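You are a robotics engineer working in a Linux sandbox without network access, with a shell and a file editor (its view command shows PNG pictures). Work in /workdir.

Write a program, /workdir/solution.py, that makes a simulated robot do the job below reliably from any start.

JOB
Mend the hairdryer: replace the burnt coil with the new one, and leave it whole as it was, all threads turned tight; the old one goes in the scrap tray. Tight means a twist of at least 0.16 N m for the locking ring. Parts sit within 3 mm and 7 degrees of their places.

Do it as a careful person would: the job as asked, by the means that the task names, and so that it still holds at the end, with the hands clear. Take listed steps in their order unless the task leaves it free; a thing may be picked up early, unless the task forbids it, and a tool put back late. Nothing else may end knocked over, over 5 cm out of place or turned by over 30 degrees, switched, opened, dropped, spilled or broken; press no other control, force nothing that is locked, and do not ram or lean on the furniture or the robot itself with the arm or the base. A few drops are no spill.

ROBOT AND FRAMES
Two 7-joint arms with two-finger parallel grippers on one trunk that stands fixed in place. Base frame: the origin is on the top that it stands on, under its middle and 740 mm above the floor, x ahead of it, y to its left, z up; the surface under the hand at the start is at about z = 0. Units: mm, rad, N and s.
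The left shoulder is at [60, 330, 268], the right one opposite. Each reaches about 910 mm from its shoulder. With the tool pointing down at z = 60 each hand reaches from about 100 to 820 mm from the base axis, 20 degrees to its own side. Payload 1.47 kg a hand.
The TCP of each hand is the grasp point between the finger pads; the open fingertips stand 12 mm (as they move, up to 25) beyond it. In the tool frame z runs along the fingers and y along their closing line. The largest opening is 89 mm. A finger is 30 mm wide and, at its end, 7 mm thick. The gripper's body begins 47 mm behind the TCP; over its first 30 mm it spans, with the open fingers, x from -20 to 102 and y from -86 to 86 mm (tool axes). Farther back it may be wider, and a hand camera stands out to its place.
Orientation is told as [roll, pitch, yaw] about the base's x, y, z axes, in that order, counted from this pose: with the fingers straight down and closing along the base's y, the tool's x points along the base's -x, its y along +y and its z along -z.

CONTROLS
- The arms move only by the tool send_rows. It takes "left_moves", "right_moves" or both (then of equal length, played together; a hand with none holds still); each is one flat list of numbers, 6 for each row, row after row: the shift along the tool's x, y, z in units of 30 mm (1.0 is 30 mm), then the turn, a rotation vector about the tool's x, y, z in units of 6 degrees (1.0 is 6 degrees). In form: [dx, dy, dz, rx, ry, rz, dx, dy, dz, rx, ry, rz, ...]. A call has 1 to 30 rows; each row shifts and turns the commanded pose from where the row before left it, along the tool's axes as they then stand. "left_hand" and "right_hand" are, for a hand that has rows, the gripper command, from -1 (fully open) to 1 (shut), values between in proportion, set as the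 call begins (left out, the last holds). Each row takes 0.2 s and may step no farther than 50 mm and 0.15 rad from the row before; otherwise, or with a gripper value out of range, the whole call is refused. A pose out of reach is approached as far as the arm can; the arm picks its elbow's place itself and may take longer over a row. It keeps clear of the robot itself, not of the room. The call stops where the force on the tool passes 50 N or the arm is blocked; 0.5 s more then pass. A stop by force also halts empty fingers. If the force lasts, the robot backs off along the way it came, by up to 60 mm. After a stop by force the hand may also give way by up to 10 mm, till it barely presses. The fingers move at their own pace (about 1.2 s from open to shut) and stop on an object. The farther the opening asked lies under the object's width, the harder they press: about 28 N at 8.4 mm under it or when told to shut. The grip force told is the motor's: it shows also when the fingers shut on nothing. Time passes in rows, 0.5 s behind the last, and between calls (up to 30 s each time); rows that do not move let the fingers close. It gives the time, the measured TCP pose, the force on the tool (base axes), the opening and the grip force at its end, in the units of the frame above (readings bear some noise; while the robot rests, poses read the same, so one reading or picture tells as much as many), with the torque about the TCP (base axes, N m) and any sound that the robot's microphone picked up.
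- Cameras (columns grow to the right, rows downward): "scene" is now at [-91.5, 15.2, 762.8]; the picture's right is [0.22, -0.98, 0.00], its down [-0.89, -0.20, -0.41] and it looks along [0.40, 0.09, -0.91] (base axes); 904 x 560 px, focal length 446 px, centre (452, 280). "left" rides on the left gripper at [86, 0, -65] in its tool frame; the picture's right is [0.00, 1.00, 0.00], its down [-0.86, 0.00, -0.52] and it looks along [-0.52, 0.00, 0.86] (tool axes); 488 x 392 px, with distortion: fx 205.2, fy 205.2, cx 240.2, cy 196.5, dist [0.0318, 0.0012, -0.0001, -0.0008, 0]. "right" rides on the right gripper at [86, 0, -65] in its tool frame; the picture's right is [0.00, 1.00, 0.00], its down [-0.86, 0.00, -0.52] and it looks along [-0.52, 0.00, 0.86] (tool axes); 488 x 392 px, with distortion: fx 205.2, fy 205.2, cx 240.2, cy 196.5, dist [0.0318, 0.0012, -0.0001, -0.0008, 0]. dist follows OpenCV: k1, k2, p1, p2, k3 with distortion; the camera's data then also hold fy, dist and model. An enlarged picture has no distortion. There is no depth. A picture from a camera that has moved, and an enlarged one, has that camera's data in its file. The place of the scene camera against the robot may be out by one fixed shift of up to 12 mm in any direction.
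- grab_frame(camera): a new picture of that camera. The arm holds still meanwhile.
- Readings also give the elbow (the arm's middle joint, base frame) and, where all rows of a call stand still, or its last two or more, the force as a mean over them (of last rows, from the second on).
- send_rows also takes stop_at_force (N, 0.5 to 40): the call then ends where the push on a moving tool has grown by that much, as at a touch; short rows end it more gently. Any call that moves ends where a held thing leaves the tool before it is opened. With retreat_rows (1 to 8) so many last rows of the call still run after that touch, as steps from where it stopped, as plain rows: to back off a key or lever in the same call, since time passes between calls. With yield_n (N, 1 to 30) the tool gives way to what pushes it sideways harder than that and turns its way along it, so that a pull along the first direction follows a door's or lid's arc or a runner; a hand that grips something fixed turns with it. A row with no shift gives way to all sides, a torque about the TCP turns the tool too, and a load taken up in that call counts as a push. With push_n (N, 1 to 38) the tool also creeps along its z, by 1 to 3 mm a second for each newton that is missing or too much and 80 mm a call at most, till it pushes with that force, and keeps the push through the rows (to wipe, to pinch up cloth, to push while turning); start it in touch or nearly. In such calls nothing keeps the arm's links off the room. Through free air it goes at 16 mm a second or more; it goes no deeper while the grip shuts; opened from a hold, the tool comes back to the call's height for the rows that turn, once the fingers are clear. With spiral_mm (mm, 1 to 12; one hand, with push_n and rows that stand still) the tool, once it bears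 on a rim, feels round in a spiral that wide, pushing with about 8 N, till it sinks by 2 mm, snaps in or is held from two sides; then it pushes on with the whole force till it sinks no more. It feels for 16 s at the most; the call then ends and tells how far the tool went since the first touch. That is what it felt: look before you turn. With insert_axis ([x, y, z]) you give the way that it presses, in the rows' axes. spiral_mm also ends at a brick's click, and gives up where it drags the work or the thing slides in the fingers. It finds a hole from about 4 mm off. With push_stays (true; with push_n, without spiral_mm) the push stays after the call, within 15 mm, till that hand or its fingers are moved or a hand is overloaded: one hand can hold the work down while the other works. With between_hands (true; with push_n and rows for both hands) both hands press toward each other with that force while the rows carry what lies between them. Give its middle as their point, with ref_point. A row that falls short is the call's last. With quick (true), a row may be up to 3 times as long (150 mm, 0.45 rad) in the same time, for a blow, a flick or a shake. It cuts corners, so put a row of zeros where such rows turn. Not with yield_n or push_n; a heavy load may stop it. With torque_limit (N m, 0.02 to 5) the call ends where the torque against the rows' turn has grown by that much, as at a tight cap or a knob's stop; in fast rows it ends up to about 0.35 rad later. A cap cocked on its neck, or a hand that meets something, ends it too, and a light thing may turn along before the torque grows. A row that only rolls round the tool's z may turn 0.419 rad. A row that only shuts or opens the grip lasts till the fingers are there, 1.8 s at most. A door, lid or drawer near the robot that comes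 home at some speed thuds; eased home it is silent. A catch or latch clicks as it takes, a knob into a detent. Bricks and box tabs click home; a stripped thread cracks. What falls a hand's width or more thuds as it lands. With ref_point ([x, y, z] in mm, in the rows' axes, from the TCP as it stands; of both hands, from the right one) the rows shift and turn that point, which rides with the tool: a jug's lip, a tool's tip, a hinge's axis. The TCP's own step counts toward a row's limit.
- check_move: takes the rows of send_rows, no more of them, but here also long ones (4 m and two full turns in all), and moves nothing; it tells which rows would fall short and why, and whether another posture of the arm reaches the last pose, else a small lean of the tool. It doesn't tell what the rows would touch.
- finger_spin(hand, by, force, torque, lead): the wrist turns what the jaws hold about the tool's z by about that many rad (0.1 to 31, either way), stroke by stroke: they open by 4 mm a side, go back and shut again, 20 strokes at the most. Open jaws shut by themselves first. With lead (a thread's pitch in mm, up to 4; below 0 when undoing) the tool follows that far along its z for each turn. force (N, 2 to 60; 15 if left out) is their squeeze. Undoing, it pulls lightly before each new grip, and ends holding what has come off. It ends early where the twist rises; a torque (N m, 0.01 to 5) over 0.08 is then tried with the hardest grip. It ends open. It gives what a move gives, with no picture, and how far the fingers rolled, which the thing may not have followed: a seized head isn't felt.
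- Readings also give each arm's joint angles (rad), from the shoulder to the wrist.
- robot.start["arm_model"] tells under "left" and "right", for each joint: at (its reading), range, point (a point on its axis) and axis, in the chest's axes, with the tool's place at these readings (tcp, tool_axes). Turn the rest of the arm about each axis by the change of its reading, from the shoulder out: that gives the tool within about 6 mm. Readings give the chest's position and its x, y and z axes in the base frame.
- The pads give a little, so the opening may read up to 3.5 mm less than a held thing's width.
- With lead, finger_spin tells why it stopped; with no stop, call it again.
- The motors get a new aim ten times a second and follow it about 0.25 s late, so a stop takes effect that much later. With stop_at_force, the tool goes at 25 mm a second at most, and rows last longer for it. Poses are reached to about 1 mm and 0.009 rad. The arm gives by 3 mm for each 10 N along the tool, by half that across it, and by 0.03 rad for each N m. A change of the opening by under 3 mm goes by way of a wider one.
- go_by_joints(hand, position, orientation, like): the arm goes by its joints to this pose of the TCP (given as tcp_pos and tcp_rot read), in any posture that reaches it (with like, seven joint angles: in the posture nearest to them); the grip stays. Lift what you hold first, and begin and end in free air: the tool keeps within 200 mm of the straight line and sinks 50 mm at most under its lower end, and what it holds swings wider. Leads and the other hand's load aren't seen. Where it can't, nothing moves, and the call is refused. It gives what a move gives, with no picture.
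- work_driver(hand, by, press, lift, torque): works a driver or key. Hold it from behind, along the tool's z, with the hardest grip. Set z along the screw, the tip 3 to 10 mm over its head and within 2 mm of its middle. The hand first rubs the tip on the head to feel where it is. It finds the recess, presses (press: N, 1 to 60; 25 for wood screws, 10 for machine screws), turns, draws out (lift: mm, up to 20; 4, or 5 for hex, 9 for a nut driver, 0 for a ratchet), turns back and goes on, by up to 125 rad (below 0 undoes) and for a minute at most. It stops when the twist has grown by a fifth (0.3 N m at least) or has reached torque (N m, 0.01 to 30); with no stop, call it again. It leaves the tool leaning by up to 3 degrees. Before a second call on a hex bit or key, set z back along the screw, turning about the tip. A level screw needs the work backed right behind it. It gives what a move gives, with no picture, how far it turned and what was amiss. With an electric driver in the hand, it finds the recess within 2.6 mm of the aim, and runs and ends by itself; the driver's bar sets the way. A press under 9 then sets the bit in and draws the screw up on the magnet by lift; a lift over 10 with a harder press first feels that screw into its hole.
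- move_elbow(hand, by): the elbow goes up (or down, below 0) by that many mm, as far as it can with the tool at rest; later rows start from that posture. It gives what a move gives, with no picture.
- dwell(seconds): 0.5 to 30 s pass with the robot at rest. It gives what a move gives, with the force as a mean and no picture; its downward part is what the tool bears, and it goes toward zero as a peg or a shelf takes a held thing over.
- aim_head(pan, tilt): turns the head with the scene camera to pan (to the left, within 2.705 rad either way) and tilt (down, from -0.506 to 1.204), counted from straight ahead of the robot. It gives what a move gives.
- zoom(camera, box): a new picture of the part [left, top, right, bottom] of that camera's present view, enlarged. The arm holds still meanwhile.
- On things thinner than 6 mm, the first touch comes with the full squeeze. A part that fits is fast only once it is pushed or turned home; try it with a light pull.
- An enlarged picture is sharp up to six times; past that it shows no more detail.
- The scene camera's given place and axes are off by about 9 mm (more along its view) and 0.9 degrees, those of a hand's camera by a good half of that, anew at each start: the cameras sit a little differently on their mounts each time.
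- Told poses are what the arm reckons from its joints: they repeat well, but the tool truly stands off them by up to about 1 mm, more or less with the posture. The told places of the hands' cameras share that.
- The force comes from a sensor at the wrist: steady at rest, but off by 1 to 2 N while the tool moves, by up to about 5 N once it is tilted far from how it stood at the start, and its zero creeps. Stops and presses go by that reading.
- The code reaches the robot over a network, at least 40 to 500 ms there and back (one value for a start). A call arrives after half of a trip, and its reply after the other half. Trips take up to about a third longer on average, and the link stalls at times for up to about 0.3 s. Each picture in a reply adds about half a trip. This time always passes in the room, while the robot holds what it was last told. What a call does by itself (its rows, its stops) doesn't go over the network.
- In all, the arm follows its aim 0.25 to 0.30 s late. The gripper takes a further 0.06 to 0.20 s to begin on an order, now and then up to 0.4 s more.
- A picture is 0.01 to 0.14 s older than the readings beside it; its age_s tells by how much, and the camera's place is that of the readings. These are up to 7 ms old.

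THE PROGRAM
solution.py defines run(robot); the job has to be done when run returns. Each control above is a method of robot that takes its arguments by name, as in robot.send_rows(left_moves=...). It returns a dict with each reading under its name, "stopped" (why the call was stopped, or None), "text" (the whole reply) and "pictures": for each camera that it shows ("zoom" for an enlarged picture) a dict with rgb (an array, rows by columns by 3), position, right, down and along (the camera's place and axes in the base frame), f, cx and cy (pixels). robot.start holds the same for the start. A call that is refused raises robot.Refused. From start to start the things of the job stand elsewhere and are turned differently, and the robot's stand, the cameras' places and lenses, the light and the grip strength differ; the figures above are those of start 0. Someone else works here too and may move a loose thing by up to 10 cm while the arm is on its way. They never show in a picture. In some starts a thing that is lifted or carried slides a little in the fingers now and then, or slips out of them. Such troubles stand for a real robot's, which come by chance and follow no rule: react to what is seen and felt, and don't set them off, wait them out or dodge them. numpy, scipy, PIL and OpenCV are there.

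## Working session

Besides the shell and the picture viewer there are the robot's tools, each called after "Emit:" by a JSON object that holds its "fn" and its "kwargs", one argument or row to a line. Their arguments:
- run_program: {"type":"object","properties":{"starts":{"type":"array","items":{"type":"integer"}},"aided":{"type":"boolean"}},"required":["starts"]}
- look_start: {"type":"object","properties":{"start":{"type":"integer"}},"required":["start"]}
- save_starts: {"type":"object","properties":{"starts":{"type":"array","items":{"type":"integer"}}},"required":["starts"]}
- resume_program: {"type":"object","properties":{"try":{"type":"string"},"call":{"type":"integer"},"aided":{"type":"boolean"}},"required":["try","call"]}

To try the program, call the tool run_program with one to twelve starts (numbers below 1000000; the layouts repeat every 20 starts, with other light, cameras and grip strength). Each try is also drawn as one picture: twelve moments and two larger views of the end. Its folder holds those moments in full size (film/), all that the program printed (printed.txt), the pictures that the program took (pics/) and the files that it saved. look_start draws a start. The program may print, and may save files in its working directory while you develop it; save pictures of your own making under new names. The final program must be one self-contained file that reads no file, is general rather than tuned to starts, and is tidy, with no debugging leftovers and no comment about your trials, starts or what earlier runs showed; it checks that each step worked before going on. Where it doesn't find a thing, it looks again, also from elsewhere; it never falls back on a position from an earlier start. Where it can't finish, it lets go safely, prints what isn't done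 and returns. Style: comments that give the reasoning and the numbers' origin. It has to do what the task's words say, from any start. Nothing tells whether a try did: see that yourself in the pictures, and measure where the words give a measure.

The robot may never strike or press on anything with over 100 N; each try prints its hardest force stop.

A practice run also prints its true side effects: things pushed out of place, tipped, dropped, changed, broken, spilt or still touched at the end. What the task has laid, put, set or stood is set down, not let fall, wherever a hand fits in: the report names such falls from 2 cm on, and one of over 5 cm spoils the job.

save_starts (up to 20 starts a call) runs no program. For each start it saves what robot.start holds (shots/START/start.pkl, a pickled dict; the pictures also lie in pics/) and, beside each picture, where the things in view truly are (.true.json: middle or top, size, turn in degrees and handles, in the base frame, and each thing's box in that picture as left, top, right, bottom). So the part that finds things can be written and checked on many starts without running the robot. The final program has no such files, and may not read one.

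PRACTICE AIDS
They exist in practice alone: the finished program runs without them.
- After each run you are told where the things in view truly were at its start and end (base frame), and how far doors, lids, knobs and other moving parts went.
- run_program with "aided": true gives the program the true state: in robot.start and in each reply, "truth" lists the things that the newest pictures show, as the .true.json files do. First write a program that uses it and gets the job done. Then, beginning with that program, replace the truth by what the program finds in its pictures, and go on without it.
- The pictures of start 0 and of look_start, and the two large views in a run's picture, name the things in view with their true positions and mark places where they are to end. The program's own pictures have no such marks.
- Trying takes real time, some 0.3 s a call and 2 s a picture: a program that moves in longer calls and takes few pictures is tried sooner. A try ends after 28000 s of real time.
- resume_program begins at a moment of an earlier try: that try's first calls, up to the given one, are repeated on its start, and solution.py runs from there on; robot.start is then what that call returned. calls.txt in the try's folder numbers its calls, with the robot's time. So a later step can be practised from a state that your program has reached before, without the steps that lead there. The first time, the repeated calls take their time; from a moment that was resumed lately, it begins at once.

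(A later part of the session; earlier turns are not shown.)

View /workdir/pics/m.png

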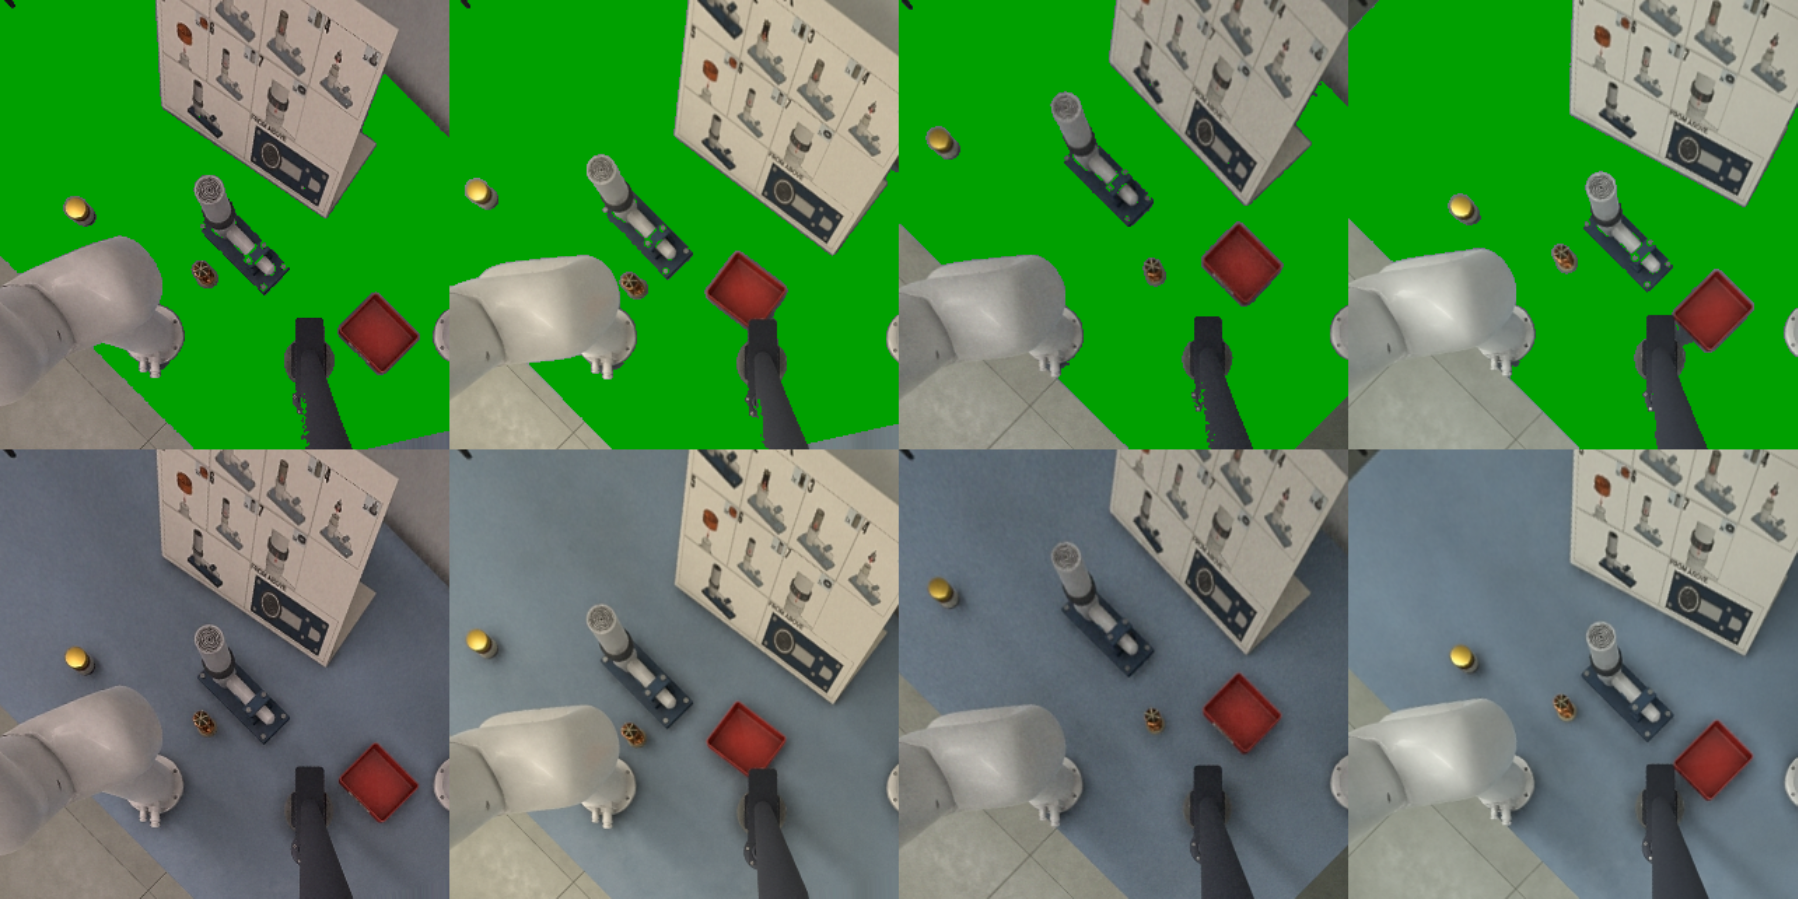

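```bash
cd /workdir && wc -l src/main.py && sed -n 1,400p src/main.py
```

```text
1116 src/main.py
"""Replace the burnt coil of a hairdryer and close it again.

The dryer stands nose down in a fixture. From the top: the rear shell, held by a locking ring; under
it the fan, motor and heat shield, which lift out as one stack; under those the coil. The left arm
does all the work, and the right one stands aside. Units: mm, degrees, N, N m; base frame.
"""
from collections import namedtuple
from functools import lru_cache

import cv2
import numpy as np
from scipy.optimize import least_squares
from scipy.spatial.transform import Rotation


class Trouble(Exception):
    """The job cannot go on."""


class Mishap(Trouble):
    """A part is not where it should be; taking it up again may put that right."""


def rotation(rotvec):
    return Rotation.from_rotvec(rotvec).as_matrix()


def heading(degrees):
    return np.array([np.cos(np.radians(degrees)), np.sin(np.radians(degrees))])


def bearing(vector):
    return np.degrees(np.arctan2(vector[1], vector[0]))


def wrap(degrees):
    return (degrees + 180) % 360 - 180


def apart(a, b):
    """Distance between two points as seen from above."""
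    return np.hypot(a[0] - b[0], a[1] - b[1])


# ---------------------------------------------------------------------------------------- seeing

class View:
    """A picture with its camera. `mount` is the camera's true shift and turn against the told one."""

    def __init__(self, picture, mount):
        told = np.column_stack([picture[key] for key in ("right", "down", "along")])
        self.picture = picture
        self.origin = picture["position"] + told @ mount[:3]
        self.axes = told @ rotation(mount[3:])
        self.rgb = picture["rgb"].astype(np.float32)
        self.size = np.array(self.rgb.shape[1::-1])
        self.focal = np.array([picture["f"], picture.get("fy", picture["f"])])
        self.centre = np.array([picture["cx"], picture["cy"]]) - 0.5
        self.dist = picture.get("dist", np.zeros(5))

    def local(self, points):
        return (np.asarray(points) - self.origin) @ self.axes

    def pixel(self, points):
        local = self.local(points)
        depth = np.maximum(local[..., 2], 1e-3)
        x, y = local[..., 0] / depth, local[..., 1] / depth
        k1, k2, p1, p2 = self.dist[:4]
        rr = np.minimum(x * x + y * y, 9)  # far outside the picture the lens model means nothing
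        gain = 1 + k1 * rr + k2 * rr * rr
        bent = np.stack([x * gain + 2 * p1 * x * y + p2 * (rr + 2 * x * x),
                         y * gain + p1 * (rr + 2 * y * y) + 2 * p2 * x * y], axis=-1)
        return self.centre + self.focal * bent

    def at_height(self, point, z):
        """Where the line of sight through `point` passes the height z."""
        ray = np.asarray(point) - self.origin
        return self.origin + ray * (z - self.origin[2]) / ray[2]

    def plan(self, centre, reach, step):
        """The level plane through `centre` drawn to scale: colours, places, and what is in view."""
        ticks = np.arange(-round(reach / step), round(reach / step) + 1) * step
        x, y = np.meshgrid(centre[0] + ticks, centre[1] + ticks)
        points = np.dstack([x, y, np.full_like(x, centre[2])])
        pixels = self.pixel(points).astype(np.float32)
        seen = ((pixels >= 0) & (pixels <= self.size - 1)).all(axis=-1)
        rgb = cv2.remap(self.rgb, pixels, None, cv2.INTER_LINEAR, borderMode=cv2.BORDER_REPLICATE)
        return rgb, points, seen


# A pattern is a flat face drawn to scale: shade(x, y) is 1 where it is light, 0 where it is dark and
# nan where it does not matter. Matching is by normalised correlation, so exposure and tint drop out.
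Pattern = namedtuple("Pattern", "shade radius step channel angles")
Hit = namedtuple("Hit", "score point angle")


def grille_shade(x, y):
    """The rear shell's top: light bars every 4 mm from r = 3.7, and a rim from r = 22 to 25."""
    r = np.hypot(x, y)
    return np.where(r < 24.7, (r > 22) | (r > 2) & (np.abs((r - 1.7) % 4 - 2) < 0.9), np.nan)


def star_shade(x, y):
    """A coil's top: three crossed mica plates, 1.8 mm thick."""
    off = np.min([np.abs(x * s - y * c) for c, s in map(heading, (0, 60, 120))], axis=0)
    return np.where((np.hypot(x, y) < 15) & (off < 2.6), off < 0.9, np.nan)


def fan_shade(x, y):
    """The fan's top: hub and rim. The blades between them may stand any way."""
    r = np.hypot(x, y)
    light = (r > 2.2) & (r < 6) | (r > 17.7) & (r < 19)
    return np.where((r < 7.5) | (r > 16) & (r < 20), light, np.nan)


def leaflet_shade(x, y):
    """The leaflet's front edge, 420 mm long, with the card at x > 0 and bare table before it."""
    card = (x > 0) & (np.abs(y) < 210)
    return np.where((x > -40) & (x < np.where(np.abs(y) < 200, 25, 0)) & (np.abs(y) < 240)
                    | (x >= 0) & (x < 15) & (np.abs(y) > 225) & (np.abs(y) < 260), card, np.nan)


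def lightness(rgb):
    return np.log(rgb[..., 1] + 20)


def sootiness(rgb):
    """Lightness of black things: what shines through their gaps counts no more than their lit edges."""
    return np.log(np.minimum(rgb[..., 1], 40) + 10)


def orangeness(rgb):
    return (rgb[..., 0] - rgb[..., 2]) / 100


def warmth(rgb):
    """Red against blue, counted from the table's, which is the coolest large surface in view."""
    ratio = np.log((rgb[..., 0] + 10) / (rgb[..., 2] + 10))
    return ratio - np.percentile(ratio, 25)


def creaminess(rgb):
    return np.clip(warmth(rgb), 0, 0.3)


GRILLE = Pattern(grille_shade, 25, 0.4, lightness, (0,))
STAR = Pattern(star_shade, 15, 0.4, lightness, range(0, 60, 4))
BURNT_STAR = STAR._replace(channel=sootiness)
FAN = Pattern(fan_shade, 20, 0.4, orangeness, (0,))
LEAFLET = Pattern(leaflet_shade, 265, 5, creaminess, range(-36, 37, 3))
SURE = 0.38  # the right face scores 0.55 to 0.9, anything else under 0.25


@lru_cache(maxsize=None)
def stencil(shade, radius, step, angle):
    """A pattern turned by `angle` as zero-mean weights and their mask, drawn 3 x finer for smooth edges."""
    cells = 2 * int(np.ceil(radius / step)) + 1
    ticks = (np.arange(3 * cells) - (3 * cells - 1) / 2) * step / 3
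    x, y = np.meshgrid(ticks, ticks)
    c, s = heading(angle)
    drawn = shade(c * x + s * y, c * y - s * x).reshape(cells, 3, cells, 3).mean(axis=(1, 3))
    mask = np.isfinite(drawn)
    weights = np.where(mask, drawn - drawn[mask].mean(), 0)
    return (weights / np.linalg.norm(weights)).astype(np.float32), mask.astype(np.float32)


def match(view, pattern, near, reach):
    """The best place of a level pattern within `reach` of the point `near`, at that point's height."""
    rgb, points, _ = view.plan(near, reach + pattern.radius + pattern.step, pattern.step)
    image = pattern.channel(rgb).astype(np.float32)
    image -= image.mean()
    best = Hit(-1, np.asarray(near), 0)
    for angle in pattern.angles:
        weights, mask = stencil(pattern.shade, pattern.radius, pattern.step, angle)
        fit, total, squares = (cv2.matchTemplate(a, b, cv2.TM_CCORR)
                               for a, b in ((image, weights), (image, mask), (image * image, mask)))
        # The added grain of 3 % keeps blank areas from scoring by chance.
        spread = np.maximum(squares - total ** 2 / mask.sum(), 0) + mask.sum() * 0.03 ** 2
        score = fit / np.sqrt(spread)
        row, col = np.unravel_index(score[1:-1, 1:-1].argmax(), np.subtract(score.shape, 2))
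        peak = score[row:row + 3, col:col + 3]
        if peak[1, 1] > best.score:
            between = [np.clip(0.5 * (a - c) / min(a - 2 * b + c, -1e-6), -1, 1)
                       for a, b, c in (peak[1], peak[:, 1])]
            point = points[row + 1 + len(mask) // 2, col + 1 + len(mask) // 2]
            best = Hit(float(peak[1, 1]), point + np.r_[between, 0] * pattern.step, angle)
    return best


def match_by_size(view, pattern, near, reach, span):
    """Like match, but the height is free by `span` either way and follows from the apparent size."""
    step = 0.02 * (view.origin[2] - near[2])  # 2 % of size shifts a rim by a quarter of its width
    count = np.ceil(span / step)
    hit = max((match(view, pattern, view.at_height(near, near[2] + k * step), reach)
               for k in np.arange(-count, count + 1)), key=lambda h: h.score)
    return max((match(view, pattern, view.at_height(hit.point, hit.point[2] + k * step), 2)
                for k in np.linspace(-1, 1, 9)), key=lambda h: h.score)


class Plan:
    """A level plane drawn to scale, its colours counted from the table's."""
    STEP = 3

    def __init__(self, view, centre, reach):
        rgb, self.points, self.seen = view.plan(centre, reach, self.STEP)
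        logs = np.log(cv2.GaussianBlur(rgb, (3, 3), 0) + 10)
        ratio = logs[..., 0] - logs[..., 2]
        coolest = self.seen & (ratio <= np.percentile(ratio[self.seen], 50))
        logs -= np.median(logs[coolest], axis=0)
        # Warmth: plate -0.12, table 0, white 0.22, card 0.3, and copper, gold or red over 0.5.
        self.warm = logs[..., 0] - logs[..., 2]
        self.red = logs[..., 0] - logs[..., 1]
        self.light = logs[..., 1]

    def blobs(self, mask, least_area, join=0):
        """The patches of `mask` as arrays of xy, largest first; gaps up to `join` wide are bridged."""
        mask = (mask & self.seen).astype(np.uint8)
        bridge = np.ones((join // self.STEP | 1,) * 2, np.uint8)
        count, labels = cv2.connectedComponents(cv2.morphologyEx(mask, cv2.MORPH_CLOSE, bridge))
        found = [self.points[(labels == k) & (mask > 0)][:, :2] for k in range(1, count)]
        return sorted((xy for xy in found if len(xy) * self.STEP ** 2 >= least_area), key=len, reverse=True)

    def is_bare(self, xy, radius):
        """Whether nothing but table shows within `radius` of xy."""
        disc = np.linalg.norm(self.points[..., :2] - xy[:2], axis=-1) < radius
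        table = self.seen & (np.abs(self.warm) < 0.09) & (np.abs(self.light) < 0.5)
        return disc.any() and table[disc].mean() > 0.98


def rectangle(xy):
    """Middle, length, width and direction of the smallest rectangle round these points."""
    middle, (a, b), angle = cv2.minAreaRect(xy.astype(np.float32))
    return (np.array(middle), a, b, angle) if a > b else (np.array(middle), b, a, angle + 90)


# ---------------------------------------------------------------------------------------- moving
# A pose is [x, y, z, yaw, lean]. The jaws always close level. With a lean the fingers point toward
# the yaw, which takes the camera down. The yaw is not wrapped: it keeps count of the wrist's turn.

SHOULDER = np.array([60.0, 330.0])  # of the left arm
STRAIGHT_DOWN = np.diag([-1.0, 1.0, -1.0])
FULL_GAP = 89.0
OUT_OF_REACH = "out of reach"


def tool_axes(pose):
    return rotation([0, 0, np.radians(pose[3])]) @ STRAIGHT_DOWN @ rotation([0, -np.radians(pose[4]), 0])


def drawn_back(pose, distance):
    """The pose `distance` back along the fingers."""
    return np.r_[pose[:3] - distance * tool_axes(pose)[:, 2], pose[3:]]


def at_height(pose, z):
    return np.r_[pose[:2], z, pose[3:]]


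def straight(start, end, step=40.0, turn_step=7.5):
    """Poses from start to end, one for each row (the robot allows 50 mm and 8.6 degrees)."""
    change = end - start
    count = int(np.ceil(max(np.linalg.norm(change[:3]) / step, np.hypot(*change[3:]) / turn_step, 1e-6)))
    return [start + change * k / count for k in range(1, count + 1)]


def round_shoulder(start, end):
    """Like straight, but on an arc round the shoulder, so that the hand never comes too near it."""
    polar = [np.r_[apart(p, SHOULDER), bearing(p[:2] - SHOULDER), p[2:]] for p in (start, end)]
    change = polar[1] - polar[0]
    length = np.linalg.norm([change[0], np.radians(change[1]) * max(polar[0][0], polar[1][0]), change[2]])
    count = int(np.ceil(max(length / 36, np.hypot(*change[3:]) / 7.5, 1e-6)))
    steps = [polar[0] + change * k / count for k in range(1, count + 1)]
    return [np.r_[SHOULDER + p[0] * heading(p[1]), p[2:]] for p in steps]


class Arm:
    """Turns poses into the robot's relative rows."""

    def __init__(self, robot, side):
        self.robot, self.side = robot, side
        self.reply = robot.start
        self.gap_asked = FULL_GAP
        joints = self.read("joint angles")
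        self.pose = np.r_[0, 0, 0, 180 + np.degrees(joints[6] - joints[0] - joints[2]), 0]
        self.take_stock()

    def read(self, name):
        return np.array(self.reply[f"{self.side}_{name}"], float)

    @property
    def position(self):
        return self.read("tcp_pos")

    @property
    def axes(self):
        return Rotation.from_euler("xyz", self.read("tcp_rot")).as_matrix() @ STRAIGHT_DOWN

    @property
    def gap(self):
        return float(self.read("finger_gap"))

    def take_stock(self):
        """Go on from the measured pose, as the robot does after a stop."""
        self.aim = self.position, self.axes
        _, across, along = self.axes.T
        yaw = self.pose[3] + wrap(bearing(across) - 90 - self.pose[3])
        self.pose = np.r_[self.position, yaw, bearing([-along[2], along[:2] @ heading(yaw)])]

    def rows(self, poses):
        """The rows through these poses, and the aim that they leave. The robot drops the tiniest
        steps, so they are dropped here too and made up for in later rows."""
        position, axes = self.aim
        numbers = []
        for pose in poses:
            turn = Rotation.from_matrix(axes.T @ tool_axes(pose)).as_rotvec(degrees=True)
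            row = np.r_[(pose[:3] - position) @ axes / 30, turn / 6].round(3)
            row[np.abs(row) < 0.003] = 0
            position, axes = position + axes @ row[:3] * 30, axes @ rotation(np.radians(row[3:] * 6))
            numbers += row.tolist()
        return {f"{self.side}_moves": numbers}, (position, axes)

    def can_follow(self, poses):
        thinned = poses[::-((len(poses) + 29) // 30)][::-1]  # a check takes 30 rows, but also long ones
        return "every row is in reach" in self.robot.check_move(**self.rows(thinned)[0])["text"]

    def follow(self, poses, loaded=False, **options):
        """Go through the poses. Returns why the robot stopped short, or None."""
        for first in range(0, len(poses), 30):
            part = poses[first:first + 30]
            moves, aim = self.rows(part)
            self.reply = self.robot.send_rows(**moves, **options)
            if self.reply["stopped"] or OUT_OF_REACH in self.reply["text"]:
                self.take_stock()
                return self.reply["stopped"] or OUT_OF_REACH
            self.aim, self.pose = aim, part[-1]
            if not loaded:
                # The robot's own aim is never told. Each reading lies within 1 mm of it, so drawing
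                # ours part of the way toward the readings keeps the two from drifting apart.
                turn = Rotation.from_matrix(aim[1].T @ self.axes).as_rotvec()
                self.aim = aim[0] + 0.4 * (self.position - aim[0]), aim[1] @ rotation(0.4 * turn)
        return None

    def move(self, pose, step=40.0, **options):
        return self.follow(straight(self.pose, pose, step), **options)

    def set_gap(self, gap):
        self.gap_asked = gap
        self.reply = self.robot.send_rows(**{f"{self.side}_moves": [0.0] * 6,
                                             f"{self.side}_hand": 1 - 2 * gap / FULL_GAP})

    def feel_for_hole(self, force, width):
        self.reply = self.robot.send_rows(**{f"{self.side}_moves": [0.0] * 12}, push_n=force, spiral_mm=width)
        self.take_stock()


# ---------------------------------------------------------------------------------------- keeping clear

CLEARANCE = 12  # covers the head camera's error about where things stand
Box = namedtuple("Box", "middle axes half rounding")


def block(xy, direction, length, width, height):
    return Box(np.r_[xy[:2], height / 2], rotation([0, 0, np.radians(direction)]),
               np.array([length, width, height]) / 2, 0)


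def post(xy, radius, height):
    """An upright round thing. Its rounded top is raised so that it covers the real edge."""
    core = max(height - radius / 2, 0)
    return Box(np.r_[xy[:2], core / 2], np.eye(3), np.array([0, 0, core / 2]), radius)


def hand_balls(gap):
    """Balls [x, y, z, radius] in the tool frame that cover fingers, knuckles, camera, body and wrist."""
    side = gap / 2
    jaw = [(0, side + 3, 10, 15), (0, side + 8, -15, 17), (0, side + 22, -45, 20), (0, side + 15, -75, 25)]
    return np.array(jaw + [(x, -y, z, r) for x, y, z, r in jaw]
                    + [(86, 0, -70, 28), (55, 0, -110, 35), (0, 0, -95, 48), (0, 0, -150, 55),
                       (0, 0, -200, 60), (0, 0, -250, 80)], float)


def room(poses, balls, boxes):
    """The least distance between the balls, carried through these poses, and the boxes."""
    centres = np.array([pose[:3] + balls[:, :3] @ tool_axes(pose).T for pose in poses])
    least = np.inf
    for box in boxes:
        outside = np.maximum(np.abs((centres - box.middle) @ box.axes) - box.half, 0)
        least = min(least, (np.linalg.norm(outside, axis=-1) - box.rounding - balls[:, 3]).min())
    return least


# ---------------------------------------------------------------------------------------- the bench

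# The parts' own measures. top: height of the patterned face over the foot. width: where it is gripped.
# radius: the largest. hold: the TCP's height over the foot, which keeps the fingertips just off the
# dryer's rim. seat: the foot's height in the dryer. hang: how far something hangs below the foot when it
# is lifted. slide: how far it can slide down the fingers and still be held. period: of its symmetry.
Part = namedtuple("Part", "name pattern top width radius hold seat hang slide period")
SHELL = Part("rear shell", GRILLE, 78, 50, 31, 65, 75, 10, 30, 360)  # the loose ring hangs on its flange
STACK = Part("motor stack", FAN, 96, 41, 21, 58, 49, 0, 22, 360)  # held by shield and motor flange at once
```

```bash
cd /workdir && sed -n 400,780p src/main.py
```

```text
STACK = Part("motor stack", FAN, 96, 41, 21, 58, 49, 0, 22, 360)  # held by shield and motor flange at once
OLD_COIL = Part("burnt coil", BURNT_STAR, 54, 33, 21, 59, 45, 0, 20, 60)
NEW_COIL = Part("new coil", STAR, 54, 33, 21, 59, 45, 0, 20, 60)
FAN_WIDTH = 38

RIM = 75  # height of the front shell's rim
TRAY_LENGTH, TRAY_WIDTH, TRAY_FLOOR, TRAY_RIM = 130, 110, 4, 30
WORK_AREA = np.array([300.0, 180.0, 0.0]), 480  # middle and reach of the table before the robot
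RIGHT_REST = np.array([270.0, -250.0, 480.0, -20.0, 0.0])  # high up, before its own shoulder
LOOKOUT = np.array([370.0, 400.0, 350.0, 225.0, 0.0])  # here the left arm hides least from the head
SECOND_LOOKOUT = np.array([420.0, 120.0, 390.0, 150.0, 0.0])  # and from here it hides other places
OPEN_MIDDLE = np.array([220.0, 50.0])  # by way of this place the hand gets round the head's mast
CRAMPED = 200  # with the wrist nearer to the shoulder than this, the elbow is folded nearly to its end
WRIST = 250  # how far it lies behind the TCP
LEANS = (0, 14, 21, 30, 45)  # a leaning hand reaches nearer to the shoulder
HEAD_TILT = 1.145
CLOSE, FAR = 46, 140  # the TCP's height over a part for a close look and for a first one


class Bench:
    """Knows what stands where, and takes the left hand about without touching any of it."""

    def __init__(self, robot):
        self.robot = robot
        self.arm = Arm(robot, "left")
        self.arm_at_start = self.arm.position, self.arm.axes
        self.mounts = {"scene": np.zeros(6), "left": np.zeros(6)}
        self.head_view = self.table = None  # the head camera's latest picture, and the plan drawn from it
        self.axis = None  # xy of the dryer
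        self.handle = None  # the direction of its handle
        self.leaflet, self.bystanders = [], []  # boxes
        self.tray = None  # middle, length, width, direction
        self.feet = {}  # where each part stands
        self.facing = {}  # which way its pattern lay when it was last seen
        self.held = None
        self.failed_grips = []

    # ------------------------------------------------------------------ pictures

    def picture(self, camera):
        return View(self.robot.grab_frame(camera=camera)["pictures"][camera], self.mounts[camera])

    def zoom(self, camera, point, reach):
        """An enlarged picture that shows `reach` mm round the point."""
        whole = self.head_view if camera == "scene" else self.hand_view()
        half = np.clip(reach * whole.focal[1] / whole.local(point)[2], whole.size[1] / 12, whole.size[1] / 2)
        half = half * whole.size / whole.size[1]
        middle = np.clip(whole.pixel(point), half, whole.size - half)
        box = np.r_[middle - half, middle + half].round().astype(int).tolist()
        return View(self.robot.zoom(camera=camera, box=box)["pictures"]["zoom"], self.mounts[camera])

    def hand_view(self):
        """The hand camera as it stands now, without taking a picture."""
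        picture = dict(self.robot.start["pictures"]["left"])
        position, axes = self.arm_at_start
        turn = self.arm.axes @ axes.T
        picture["position"] = self.arm.position + turn @ (picture["position"] - position)
        picture.update({key: turn @ picture[key] for key in ("right", "down", "along")})
        return View(picture, self.mounts["left"])

    def head_looks(self):
        """Take fresh pictures of the table for as long as the caller asks, each from elsewhere."""
        for lookout, pan in ((LOOKOUT, 0.22), (SECOND_LOOKOUT, 0.65), (LOOKOUT, -0.25)):
            self.travel(lookout)
            self.robot.aim_head(pan=pan, tilt=HEAD_TILT)
            self.head_view = self.picture("scene")
            self.table = Plan(self.head_view, *WORK_AREA)
            yield self.head_view

    # ------------------------------------------------------------------ finding things

    def survey(self):
        right = Arm(self.robot, "right")
        right.pose[3] = wrap(right.pose[3])
        for arm, pose in ((right, RIGHT_REST), (self.arm, LOOKOUT)):
            stop = arm.move(at_height(arm.pose, max(arm.pose[2], LOOKOUT[2]))) or arm.move(pose)
            if stop:
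                raise Trouble(f"the {arm.side} arm cannot get out of the head camera's way: {stop}")
        if not any(self.find_dryer() and self.calibrate() for _ in self.head_looks()):
            raise Trouble("the dryer is not in sight")
        self.look_round()
        if self.tray is None:
            self.find_tray(self.axis)
        if NEW_COIL not in self.feet:
            self.find(NEW_COIL, [np.r_[self.axis + 150 * heading(self.handle + 180), 0]])

    def find_dryer(self):
        """The fixture's plate is the only thing bluer than the table, but for its print on the leaflet."""
        plates = self.table.blobs((self.table.warm < -0.05) & (self.table.light < -0.3), 1500, join=24)
        for plate in plates[:4]:
            middle, _, _, direction = rectangle(plate)
            near = np.r_[middle, SHELL.seat + SHELL.top]
            hit = match_by_size(self.zoom("scene", near, 150), GRILLE, near, 130, 25)
            if hit.score > SURE:
                self.axis = self.head_view.at_height(hit.point, near[2])[:2]
                self.handle = direction + 180 * (heading(direction) @ (middle - self.axis) < 0)
                return True
        return False

    def calibrate(self):
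        """Find the hand camera's mount and the dryer's axis together, from the grille at its known
        height: seen from opposite sides the mount's error changes sign, and its size gives the range."""
        top = np.r_[self.axis, SHELL.seat + SHELL.top]
        outward = bearing(self.axis - SHOULDER)
        sightings = []
        for height, yaw, reach in ((FAR, 80, 45), (CLOSE, 80, 20), (CLOSE, 260, 25)):
            self.travel(np.r_[top[:2], top[2] + height, outward + yaw, 0])
            view = self.zoom("left", top, reach + 30)
            hit = match_by_size(view, GRILLE, top, reach, 20)
            if hit.score < SURE:
                return False
            sightings.append((view.picture, view.local(hit.point)))
            top = np.r_[hit.point[:2], top[2]]

        def misfit(guess):
            errors = [guess[:3] / 5, guess[3:6] / 0.01]  # the mount is told to be off by about this much
            for picture, seen in sightings:
                due = View(picture, guess[:6]).local(np.r_[guess[6:], top[2]])
                errors += [(seen[:2] * due[2] / seen[2] - due[:2]) / 0.3, [(seen[2] / due[2] - 1) / 0.01]]
            return np.concatenate(errors)

        fit = least_squares(misfit, np.r_[np.zeros(6), top[:2]])
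        if fit.cost > 25:  # about ten times what these errors should add up to
            return False
        # The head camera saw the same grille: its miss there holds for the rest of the table too.
        self.mounts["scene"][:3] = np.r_[fit.x[6:] - self.axis, 0] @ self.head_view.axes
        self.mounts["left"], self.axis = fit.x[:6], fit.x[6:]
        self.feet.update({part: np.r_[self.axis, part.seat] for part in (SHELL, STACK, OLD_COIL)})
        return True

    def look_round(self):
        """Note with the head camera what stands round the closed dryer; someone may have moved it."""
        view = next(self.head_looks())
        facing = [angle + round(self.handle) + 90 for angle in LEAFLET.angles]  # it stands along the fixture
        edge = match(view, LEAFLET._replace(angles=facing), np.r_[self.axis, 0], 350)
        if edge.score > SURE:
            # Its front rises by 265 over a depth of 97; the box is the slab behind that face.
            axes = rotation([0, 0, np.radians(edge.angle)]) @ rotation([0, np.radians(20), 0])
            self.leaflet = [Box(edge.point + axes @ [40, 0, 141], axes, np.array([40, 215, 141]), 0)]
        self.tray = tray_in(view, *WORK_AREA) or self.tray
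        self.bystanders = []
        for middle in small_warm_things(view):
            near = np.r_[middle, NEW_COIL.top]
            hit = match(self.zoom("scene", near, 60), STAR, near, 30)
            if hit.score > SURE:
                self.feet[NEW_COIL] = np.r_[hit.point[:2], 0]
            else:
                self.bystanders.append(post(middle, 25, 45))

    def find_tray(self, near):
        """Look at the tray from above, till it is found right under the hand."""
        def places():
            yield near
            for view in self.head_looks():
                tray = tray_in(view, *WORK_AREA)
                if tray:
                    yield tray[0]
            yield from round_about(near, 200)

        for place in places():
            for _ in range(4):
                tray = self.hover(place, 220) and tray_in(self.picture("left"), place, 220)
                if not tray:
                    break
                self.tray = tray
                if apart(tray[0], place) < 30:
                    return
                place = tray[0]
        raise Trouble("the scrap tray is not in sight")

    def in_tray(self, foot):
        middle, length, width, direction = self.tray
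        along, across = (abs((foot[:2] - middle) @ heading(direction + turn)) for turn in (0, 90))
        return along < length / 2 - 15 and across < width / 2 - 15

    def look_for(self, part, foot, reach):
        """Look with the hand camera for the part's top, and note where it stands."""
        top = foot + [0, 0, part.top]
        hit = match(self.zoom("left", top, reach + 25), part.pattern, top, reach)
        return self.is_part(part, hit) and self.note(part, np.r_[hit.point[:2], foot[2]], hit.angle)

    def note(self, part, foot, angle):
        self.feet[part], self.facing[part] = foot, angle
        return True

    def is_part(self, part, hit):
        """The two coils have the same star, so a hit on the other one's place does not count."""
        twin = {NEW_COIL: OLD_COIL, OLD_COIL: NEW_COIL}.get(part)
        return hit.score > SURE and (twin not in self.feet or apart(hit.point, self.feet[twin]) > 30)

    def scan_for(self, part):
        """Search the table for the part with enlarged pictures of the head camera."""
        for y in (110, 330, -110, 550):
            for x in (90, 310, 530):
                near = np.array([x, y, part.top], float)
                hit = match(self.zoom("scene", near, 150), part.pattern, near, 115)
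                if self.is_part(part, hit):
                    yield np.r_[hit.point[:2], 0]

    def find(self, part, likely):
        """Find the part from above: at the likely places, else anywhere on the table."""
        def places():
            yield from likely
            for _ in self.head_looks():
                yield from self.scan_for(part)
            yield from (np.r_[xy, 0] for xy in round_about(likely[-1], 160))

        for foot in places():
            height, reach = (CLOSE, 8) if foot[2] == part.seat else (FAR, 115)
            if self.hover(foot, foot[2] + part.top + height) and self.look_for(part, foot, reach):
                return
        raise Trouble(f"the {part.name} is not to be seen standing anywhere")

    # ------------------------------------------------------------------ getting about

    def in_dryer(self, part):
        return bool(self.feet[part][2] == part.seat)

    def dryer_height(self, but=None):
        return max([RIM] + [part.seat + part.top for part in self.feet
                            if part not in (but, self.held) and self.in_dryer(part)])

    def loose_things(self, but=None):
        boxes = [post(foot, part.radius, foot[2] + part.top) for part, foot in self.feet.items()
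                 if part not in (but, self.held) and not self.in_dryer(part)]
        if self.tray:
            middle, length, width, direction = self.tray
            boxes.append(block(middle, direction, length, width, TRAY_RIM))
        return boxes + self.leaflet + self.bystanders

    def obstacles(self, but=None):
        if not self.feet:
            return []
        fixture = block(self.axis + 95 * heading(self.handle), self.handle, 140, 70, 66)
        head_post = block(np.array([5, 0]), 0, 110, 70, 135)
        return self.loose_things(but) + [post(self.axis, 28, self.dryer_height(but)), fixture, head_post]

    def route(self, pose, via=None):
        """The way there through free air: straight up, across as low as is safe, and down."""
        arm, part = self.arm, self.held
        balls = hand_balls(arm.gap)
        if part:
            drop = np.arange(part.hold + part.hang + part.slide - part.radius - 10, -1, -15)
            balls = np.vstack([balls, [(0, 0, z, part.radius) for z in drop]])
        stations = [arm.pose] + ([] if via is None else [np.r_[via, (arm.pose + pose)[2:4] / 2, 0]]) + [pose]
        level = [p for start, end in zip(stations, stations[1:])
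                 for p in round_shoulder(at_height(start, 0), at_height(end, 0))]
        boxes = self.obstacles()
        for z in max(arm.pose[2], pose[2]) + np.arange(0, 250, 10):
            across = [at_height(p, z) for p in level]
            if room(across, balls, boxes) > CLEARANCE:
                break
        path = straight(arm.pose, at_height(arm.pose, z), 25) if z > arm.pose[2] + 1 else []
        return path + across + (straight(across[-1], pose, 25) if z > pose[2] + 1 else [])

    def check_hold(self):
        if self.held and abs(self.arm.gap - self.held.width) > 2.5:
            raise Mishap(f"the {self.held.name} slipped from the fingers")

    def go(self, pose, onward=()):
        """Go there if the arm can, and could go on through `onward`. Returns whether it did."""
        for via in (None, OPEN_MIDDLE):
            path = self.route(pose, via)
            if self.arm.can_follow(path + list(onward)):
                stop = self.arm.follow(path)
                self.check_hold()
                if not stop:
                    return True
                if stop != OUT_OF_REACH:
                    raise Trouble(f"the arm stopped on its way: {stop}")
        return False

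    def travel(self, pose):
        """Go to a pose in the open, if need be by rising and turning to the middle of the table first."""
        halfway = np.r_[OPEN_MIDDLE, 300, 150, 0]
        if not (self.go(pose) or self.go(halfway) and self.go(pose)):
            raise Trouble("the arm finds no way")

    def hover(self, xy, z):
        """Bring the hand, fingers down, over xy. The camera looks toward the yaw, so where the robot's
        body is in the way it can also look from farther back."""
        middle = bearing(xy[:2] - SHOULDER) + 180  # of the wrist's range
        options = [(back + (abs(twist) + abs(middle + twist - self.arm.pose[3])) / 4,
                    np.r_[xy[:2] - back * heading(middle + twist), z, middle + twist, 0])
                   for back in (0, 60, 120) for twist in range(-120, 121, 40)]
        balls, boxes = hand_balls(self.arm.gap), self.obstacles()
        return any(apart(pose, SHOULDER) > CRAMPED and room([pose], balls, boxes) > CLEARANCE and self.go(pose)
                   for _, pose in sorted(options, key=lambda option: option[0]))

    def grips(self, part, foot, leans, best_yaw):
        """Poses that hold the part standing at `foot`, those with most room round the hand first."""
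        middle = bearing(foot[:2] - SHOULDER) + 180
        yaws = (middle if best_yaw is None else best_yaw) + np.arange(-360, 361, 15)
        balls = hand_balls(part.width + 24)
        boxes = self.loose_things(part) if foot[2] == part.seat else self.obstacles(part)
        options = []
        for lean in leans:
            for yaw in yaws[np.abs(yaws - middle) <= 125]:
                pose = np.r_[foot[:2], foot[2] + part.hold, yaw, lean]
                space = room([pose], balls, boxes)
                # Balls and boxes stand out from the real things, and the last 30 mm go by feel.
                if space < -15 or room([drawn_back(pose, 30), drawn_back(pose, 60)], balls, boxes) < 0:
                    continue
                cramp = max(CRAMPED - apart(drawn_back(pose, WRIST), SHOULDER), 0)
                as_wished = best_yaw is not None and round(yaw - best_yaw) % part.period == 0
                failed = sum(np.abs(pose - other).max() < 20 for other in self.failed_grips)
                merit = min(space, 25) + 4 * min(space, 0) + 10 * as_wished - 50 * failed
                options.append((merit - abs(yaw - middle) / 30 - max(lean, 25) * (lean > 0) - 3 * cramp, pose))
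        return [pose for _, pose in sorted(options, key=lambda option: -option[0])]

    def approach(self, part, foot, leans, before, best_yaw=None):
        """Go to before(grip) for the best grip that can be reached; returns that grip, or None."""
        for grip in self.grips(part, foot, leans, best_yaw):
            beyond = at_height(grip, grip[2] - 6)
            # Near its limits the arm's posture counts, so the last stretch is checked again from there.
            if self.go(before(grip), [beyond]) and self.arm.can_follow(straight(self.arm.pose, beyond, 5)):
                return grip
        return None

    def free_spots(self, part):
        """Bare places on the table with room for the hand round them, the nearest first."""
        probe = np.zeros((1, 4))
        for distance in range(120, 300, 20):
            for side in sorted(range(-120, 121, 15), key=abs):
                spot = np.r_[self.axis + distance * heading(self.handle + 180 + side), 0]
                if (CRAMPED + 30 < apart(spot, SHOULDER) < 600 and self.table.is_bare(spot, 40)
                        and room([np.r_[spot[:2], 30, 0, 0]], probe, self.obstacles(part)) > 85):
                    yield spot

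    def tray_spots(self):
        """The middle of the tray as it stands now, and after that places on its most open side."""
        self.find_tray(self.tray[0])
        middle = self.tray[0]
        for shift in (0, 25):
            yield np.r_[middle + shift * heading(bearing(OPEN_MIDDLE - middle)), TRAY_FLOOR]


def round_about(xy, distance):
    return [xy[:2] + distance * heading(direction) for direction in range(0, 360, 60)]


def tray_in(view, near, reach):
    """The scrap tray is the one large red rectangle."""
    plan = Plan(view, np.r_[near[:2], TRAY_RIM], reach)
    for blob in plan.blobs(plan.red > 0.5, 6000, join=9):
        tray = rectangle(blob)
        if abs(tray[1] - TRAY_LENGTH) < 25 and abs(tray[2] - TRAY_WIDTH) < 25:
            return tray
    return None


def small_warm_things(view):
    """Middles of copper, gold or orange things of a coil's size that stand on bare table."""
    plan = Plan(view, WORK_AREA[0] + [0, 0, NEW_COIL.top / 2], WORK_AREA[1])
    for blob in plan.blobs(plan.warm > 0.45, 400, join=9):
        distance = np.linalg.norm(plan.points[..., :2] - blob.mean(axis=0), axis=-1)
        around = plan.warm[(distance > 40) & (distance < 55)]
        if len(blob) * plan.STEP ** 2 < 5000 and (around < 0.1).mean() > 0.3:
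            yield blob.mean(axis=0)


# ---------------------------------------------------------------------------------------- the ring

class Ring:
    """Turns the locking ring stroke by stroke.

    It lies too deep under the shell's top to be gripped from above. Leaning by 52 degrees, the palm
    just clears the shell and the camera the table, and the whole hand swings round the dryer's axis.
    """
    WIDTH, LEAN, GRIP_HEIGHT = 62, 52, 75
    THREAD, PITCH = 3 * 360, 3.0  # three turns from tight to free
    TIGHT = 0.4  # well over the 0.16 that is asked: the wrist's reading is only good to about 0.1

    def __init__(self, bench):
        self.bench, self.arm = bench, bench.arm
        self.undone = 0  # degrees from tight
        self.low = self.high = None  # the sides, seen from the axis, between which the hand swings

    @property
    def side(self):
        return self.arm.pose[3] - 180
```

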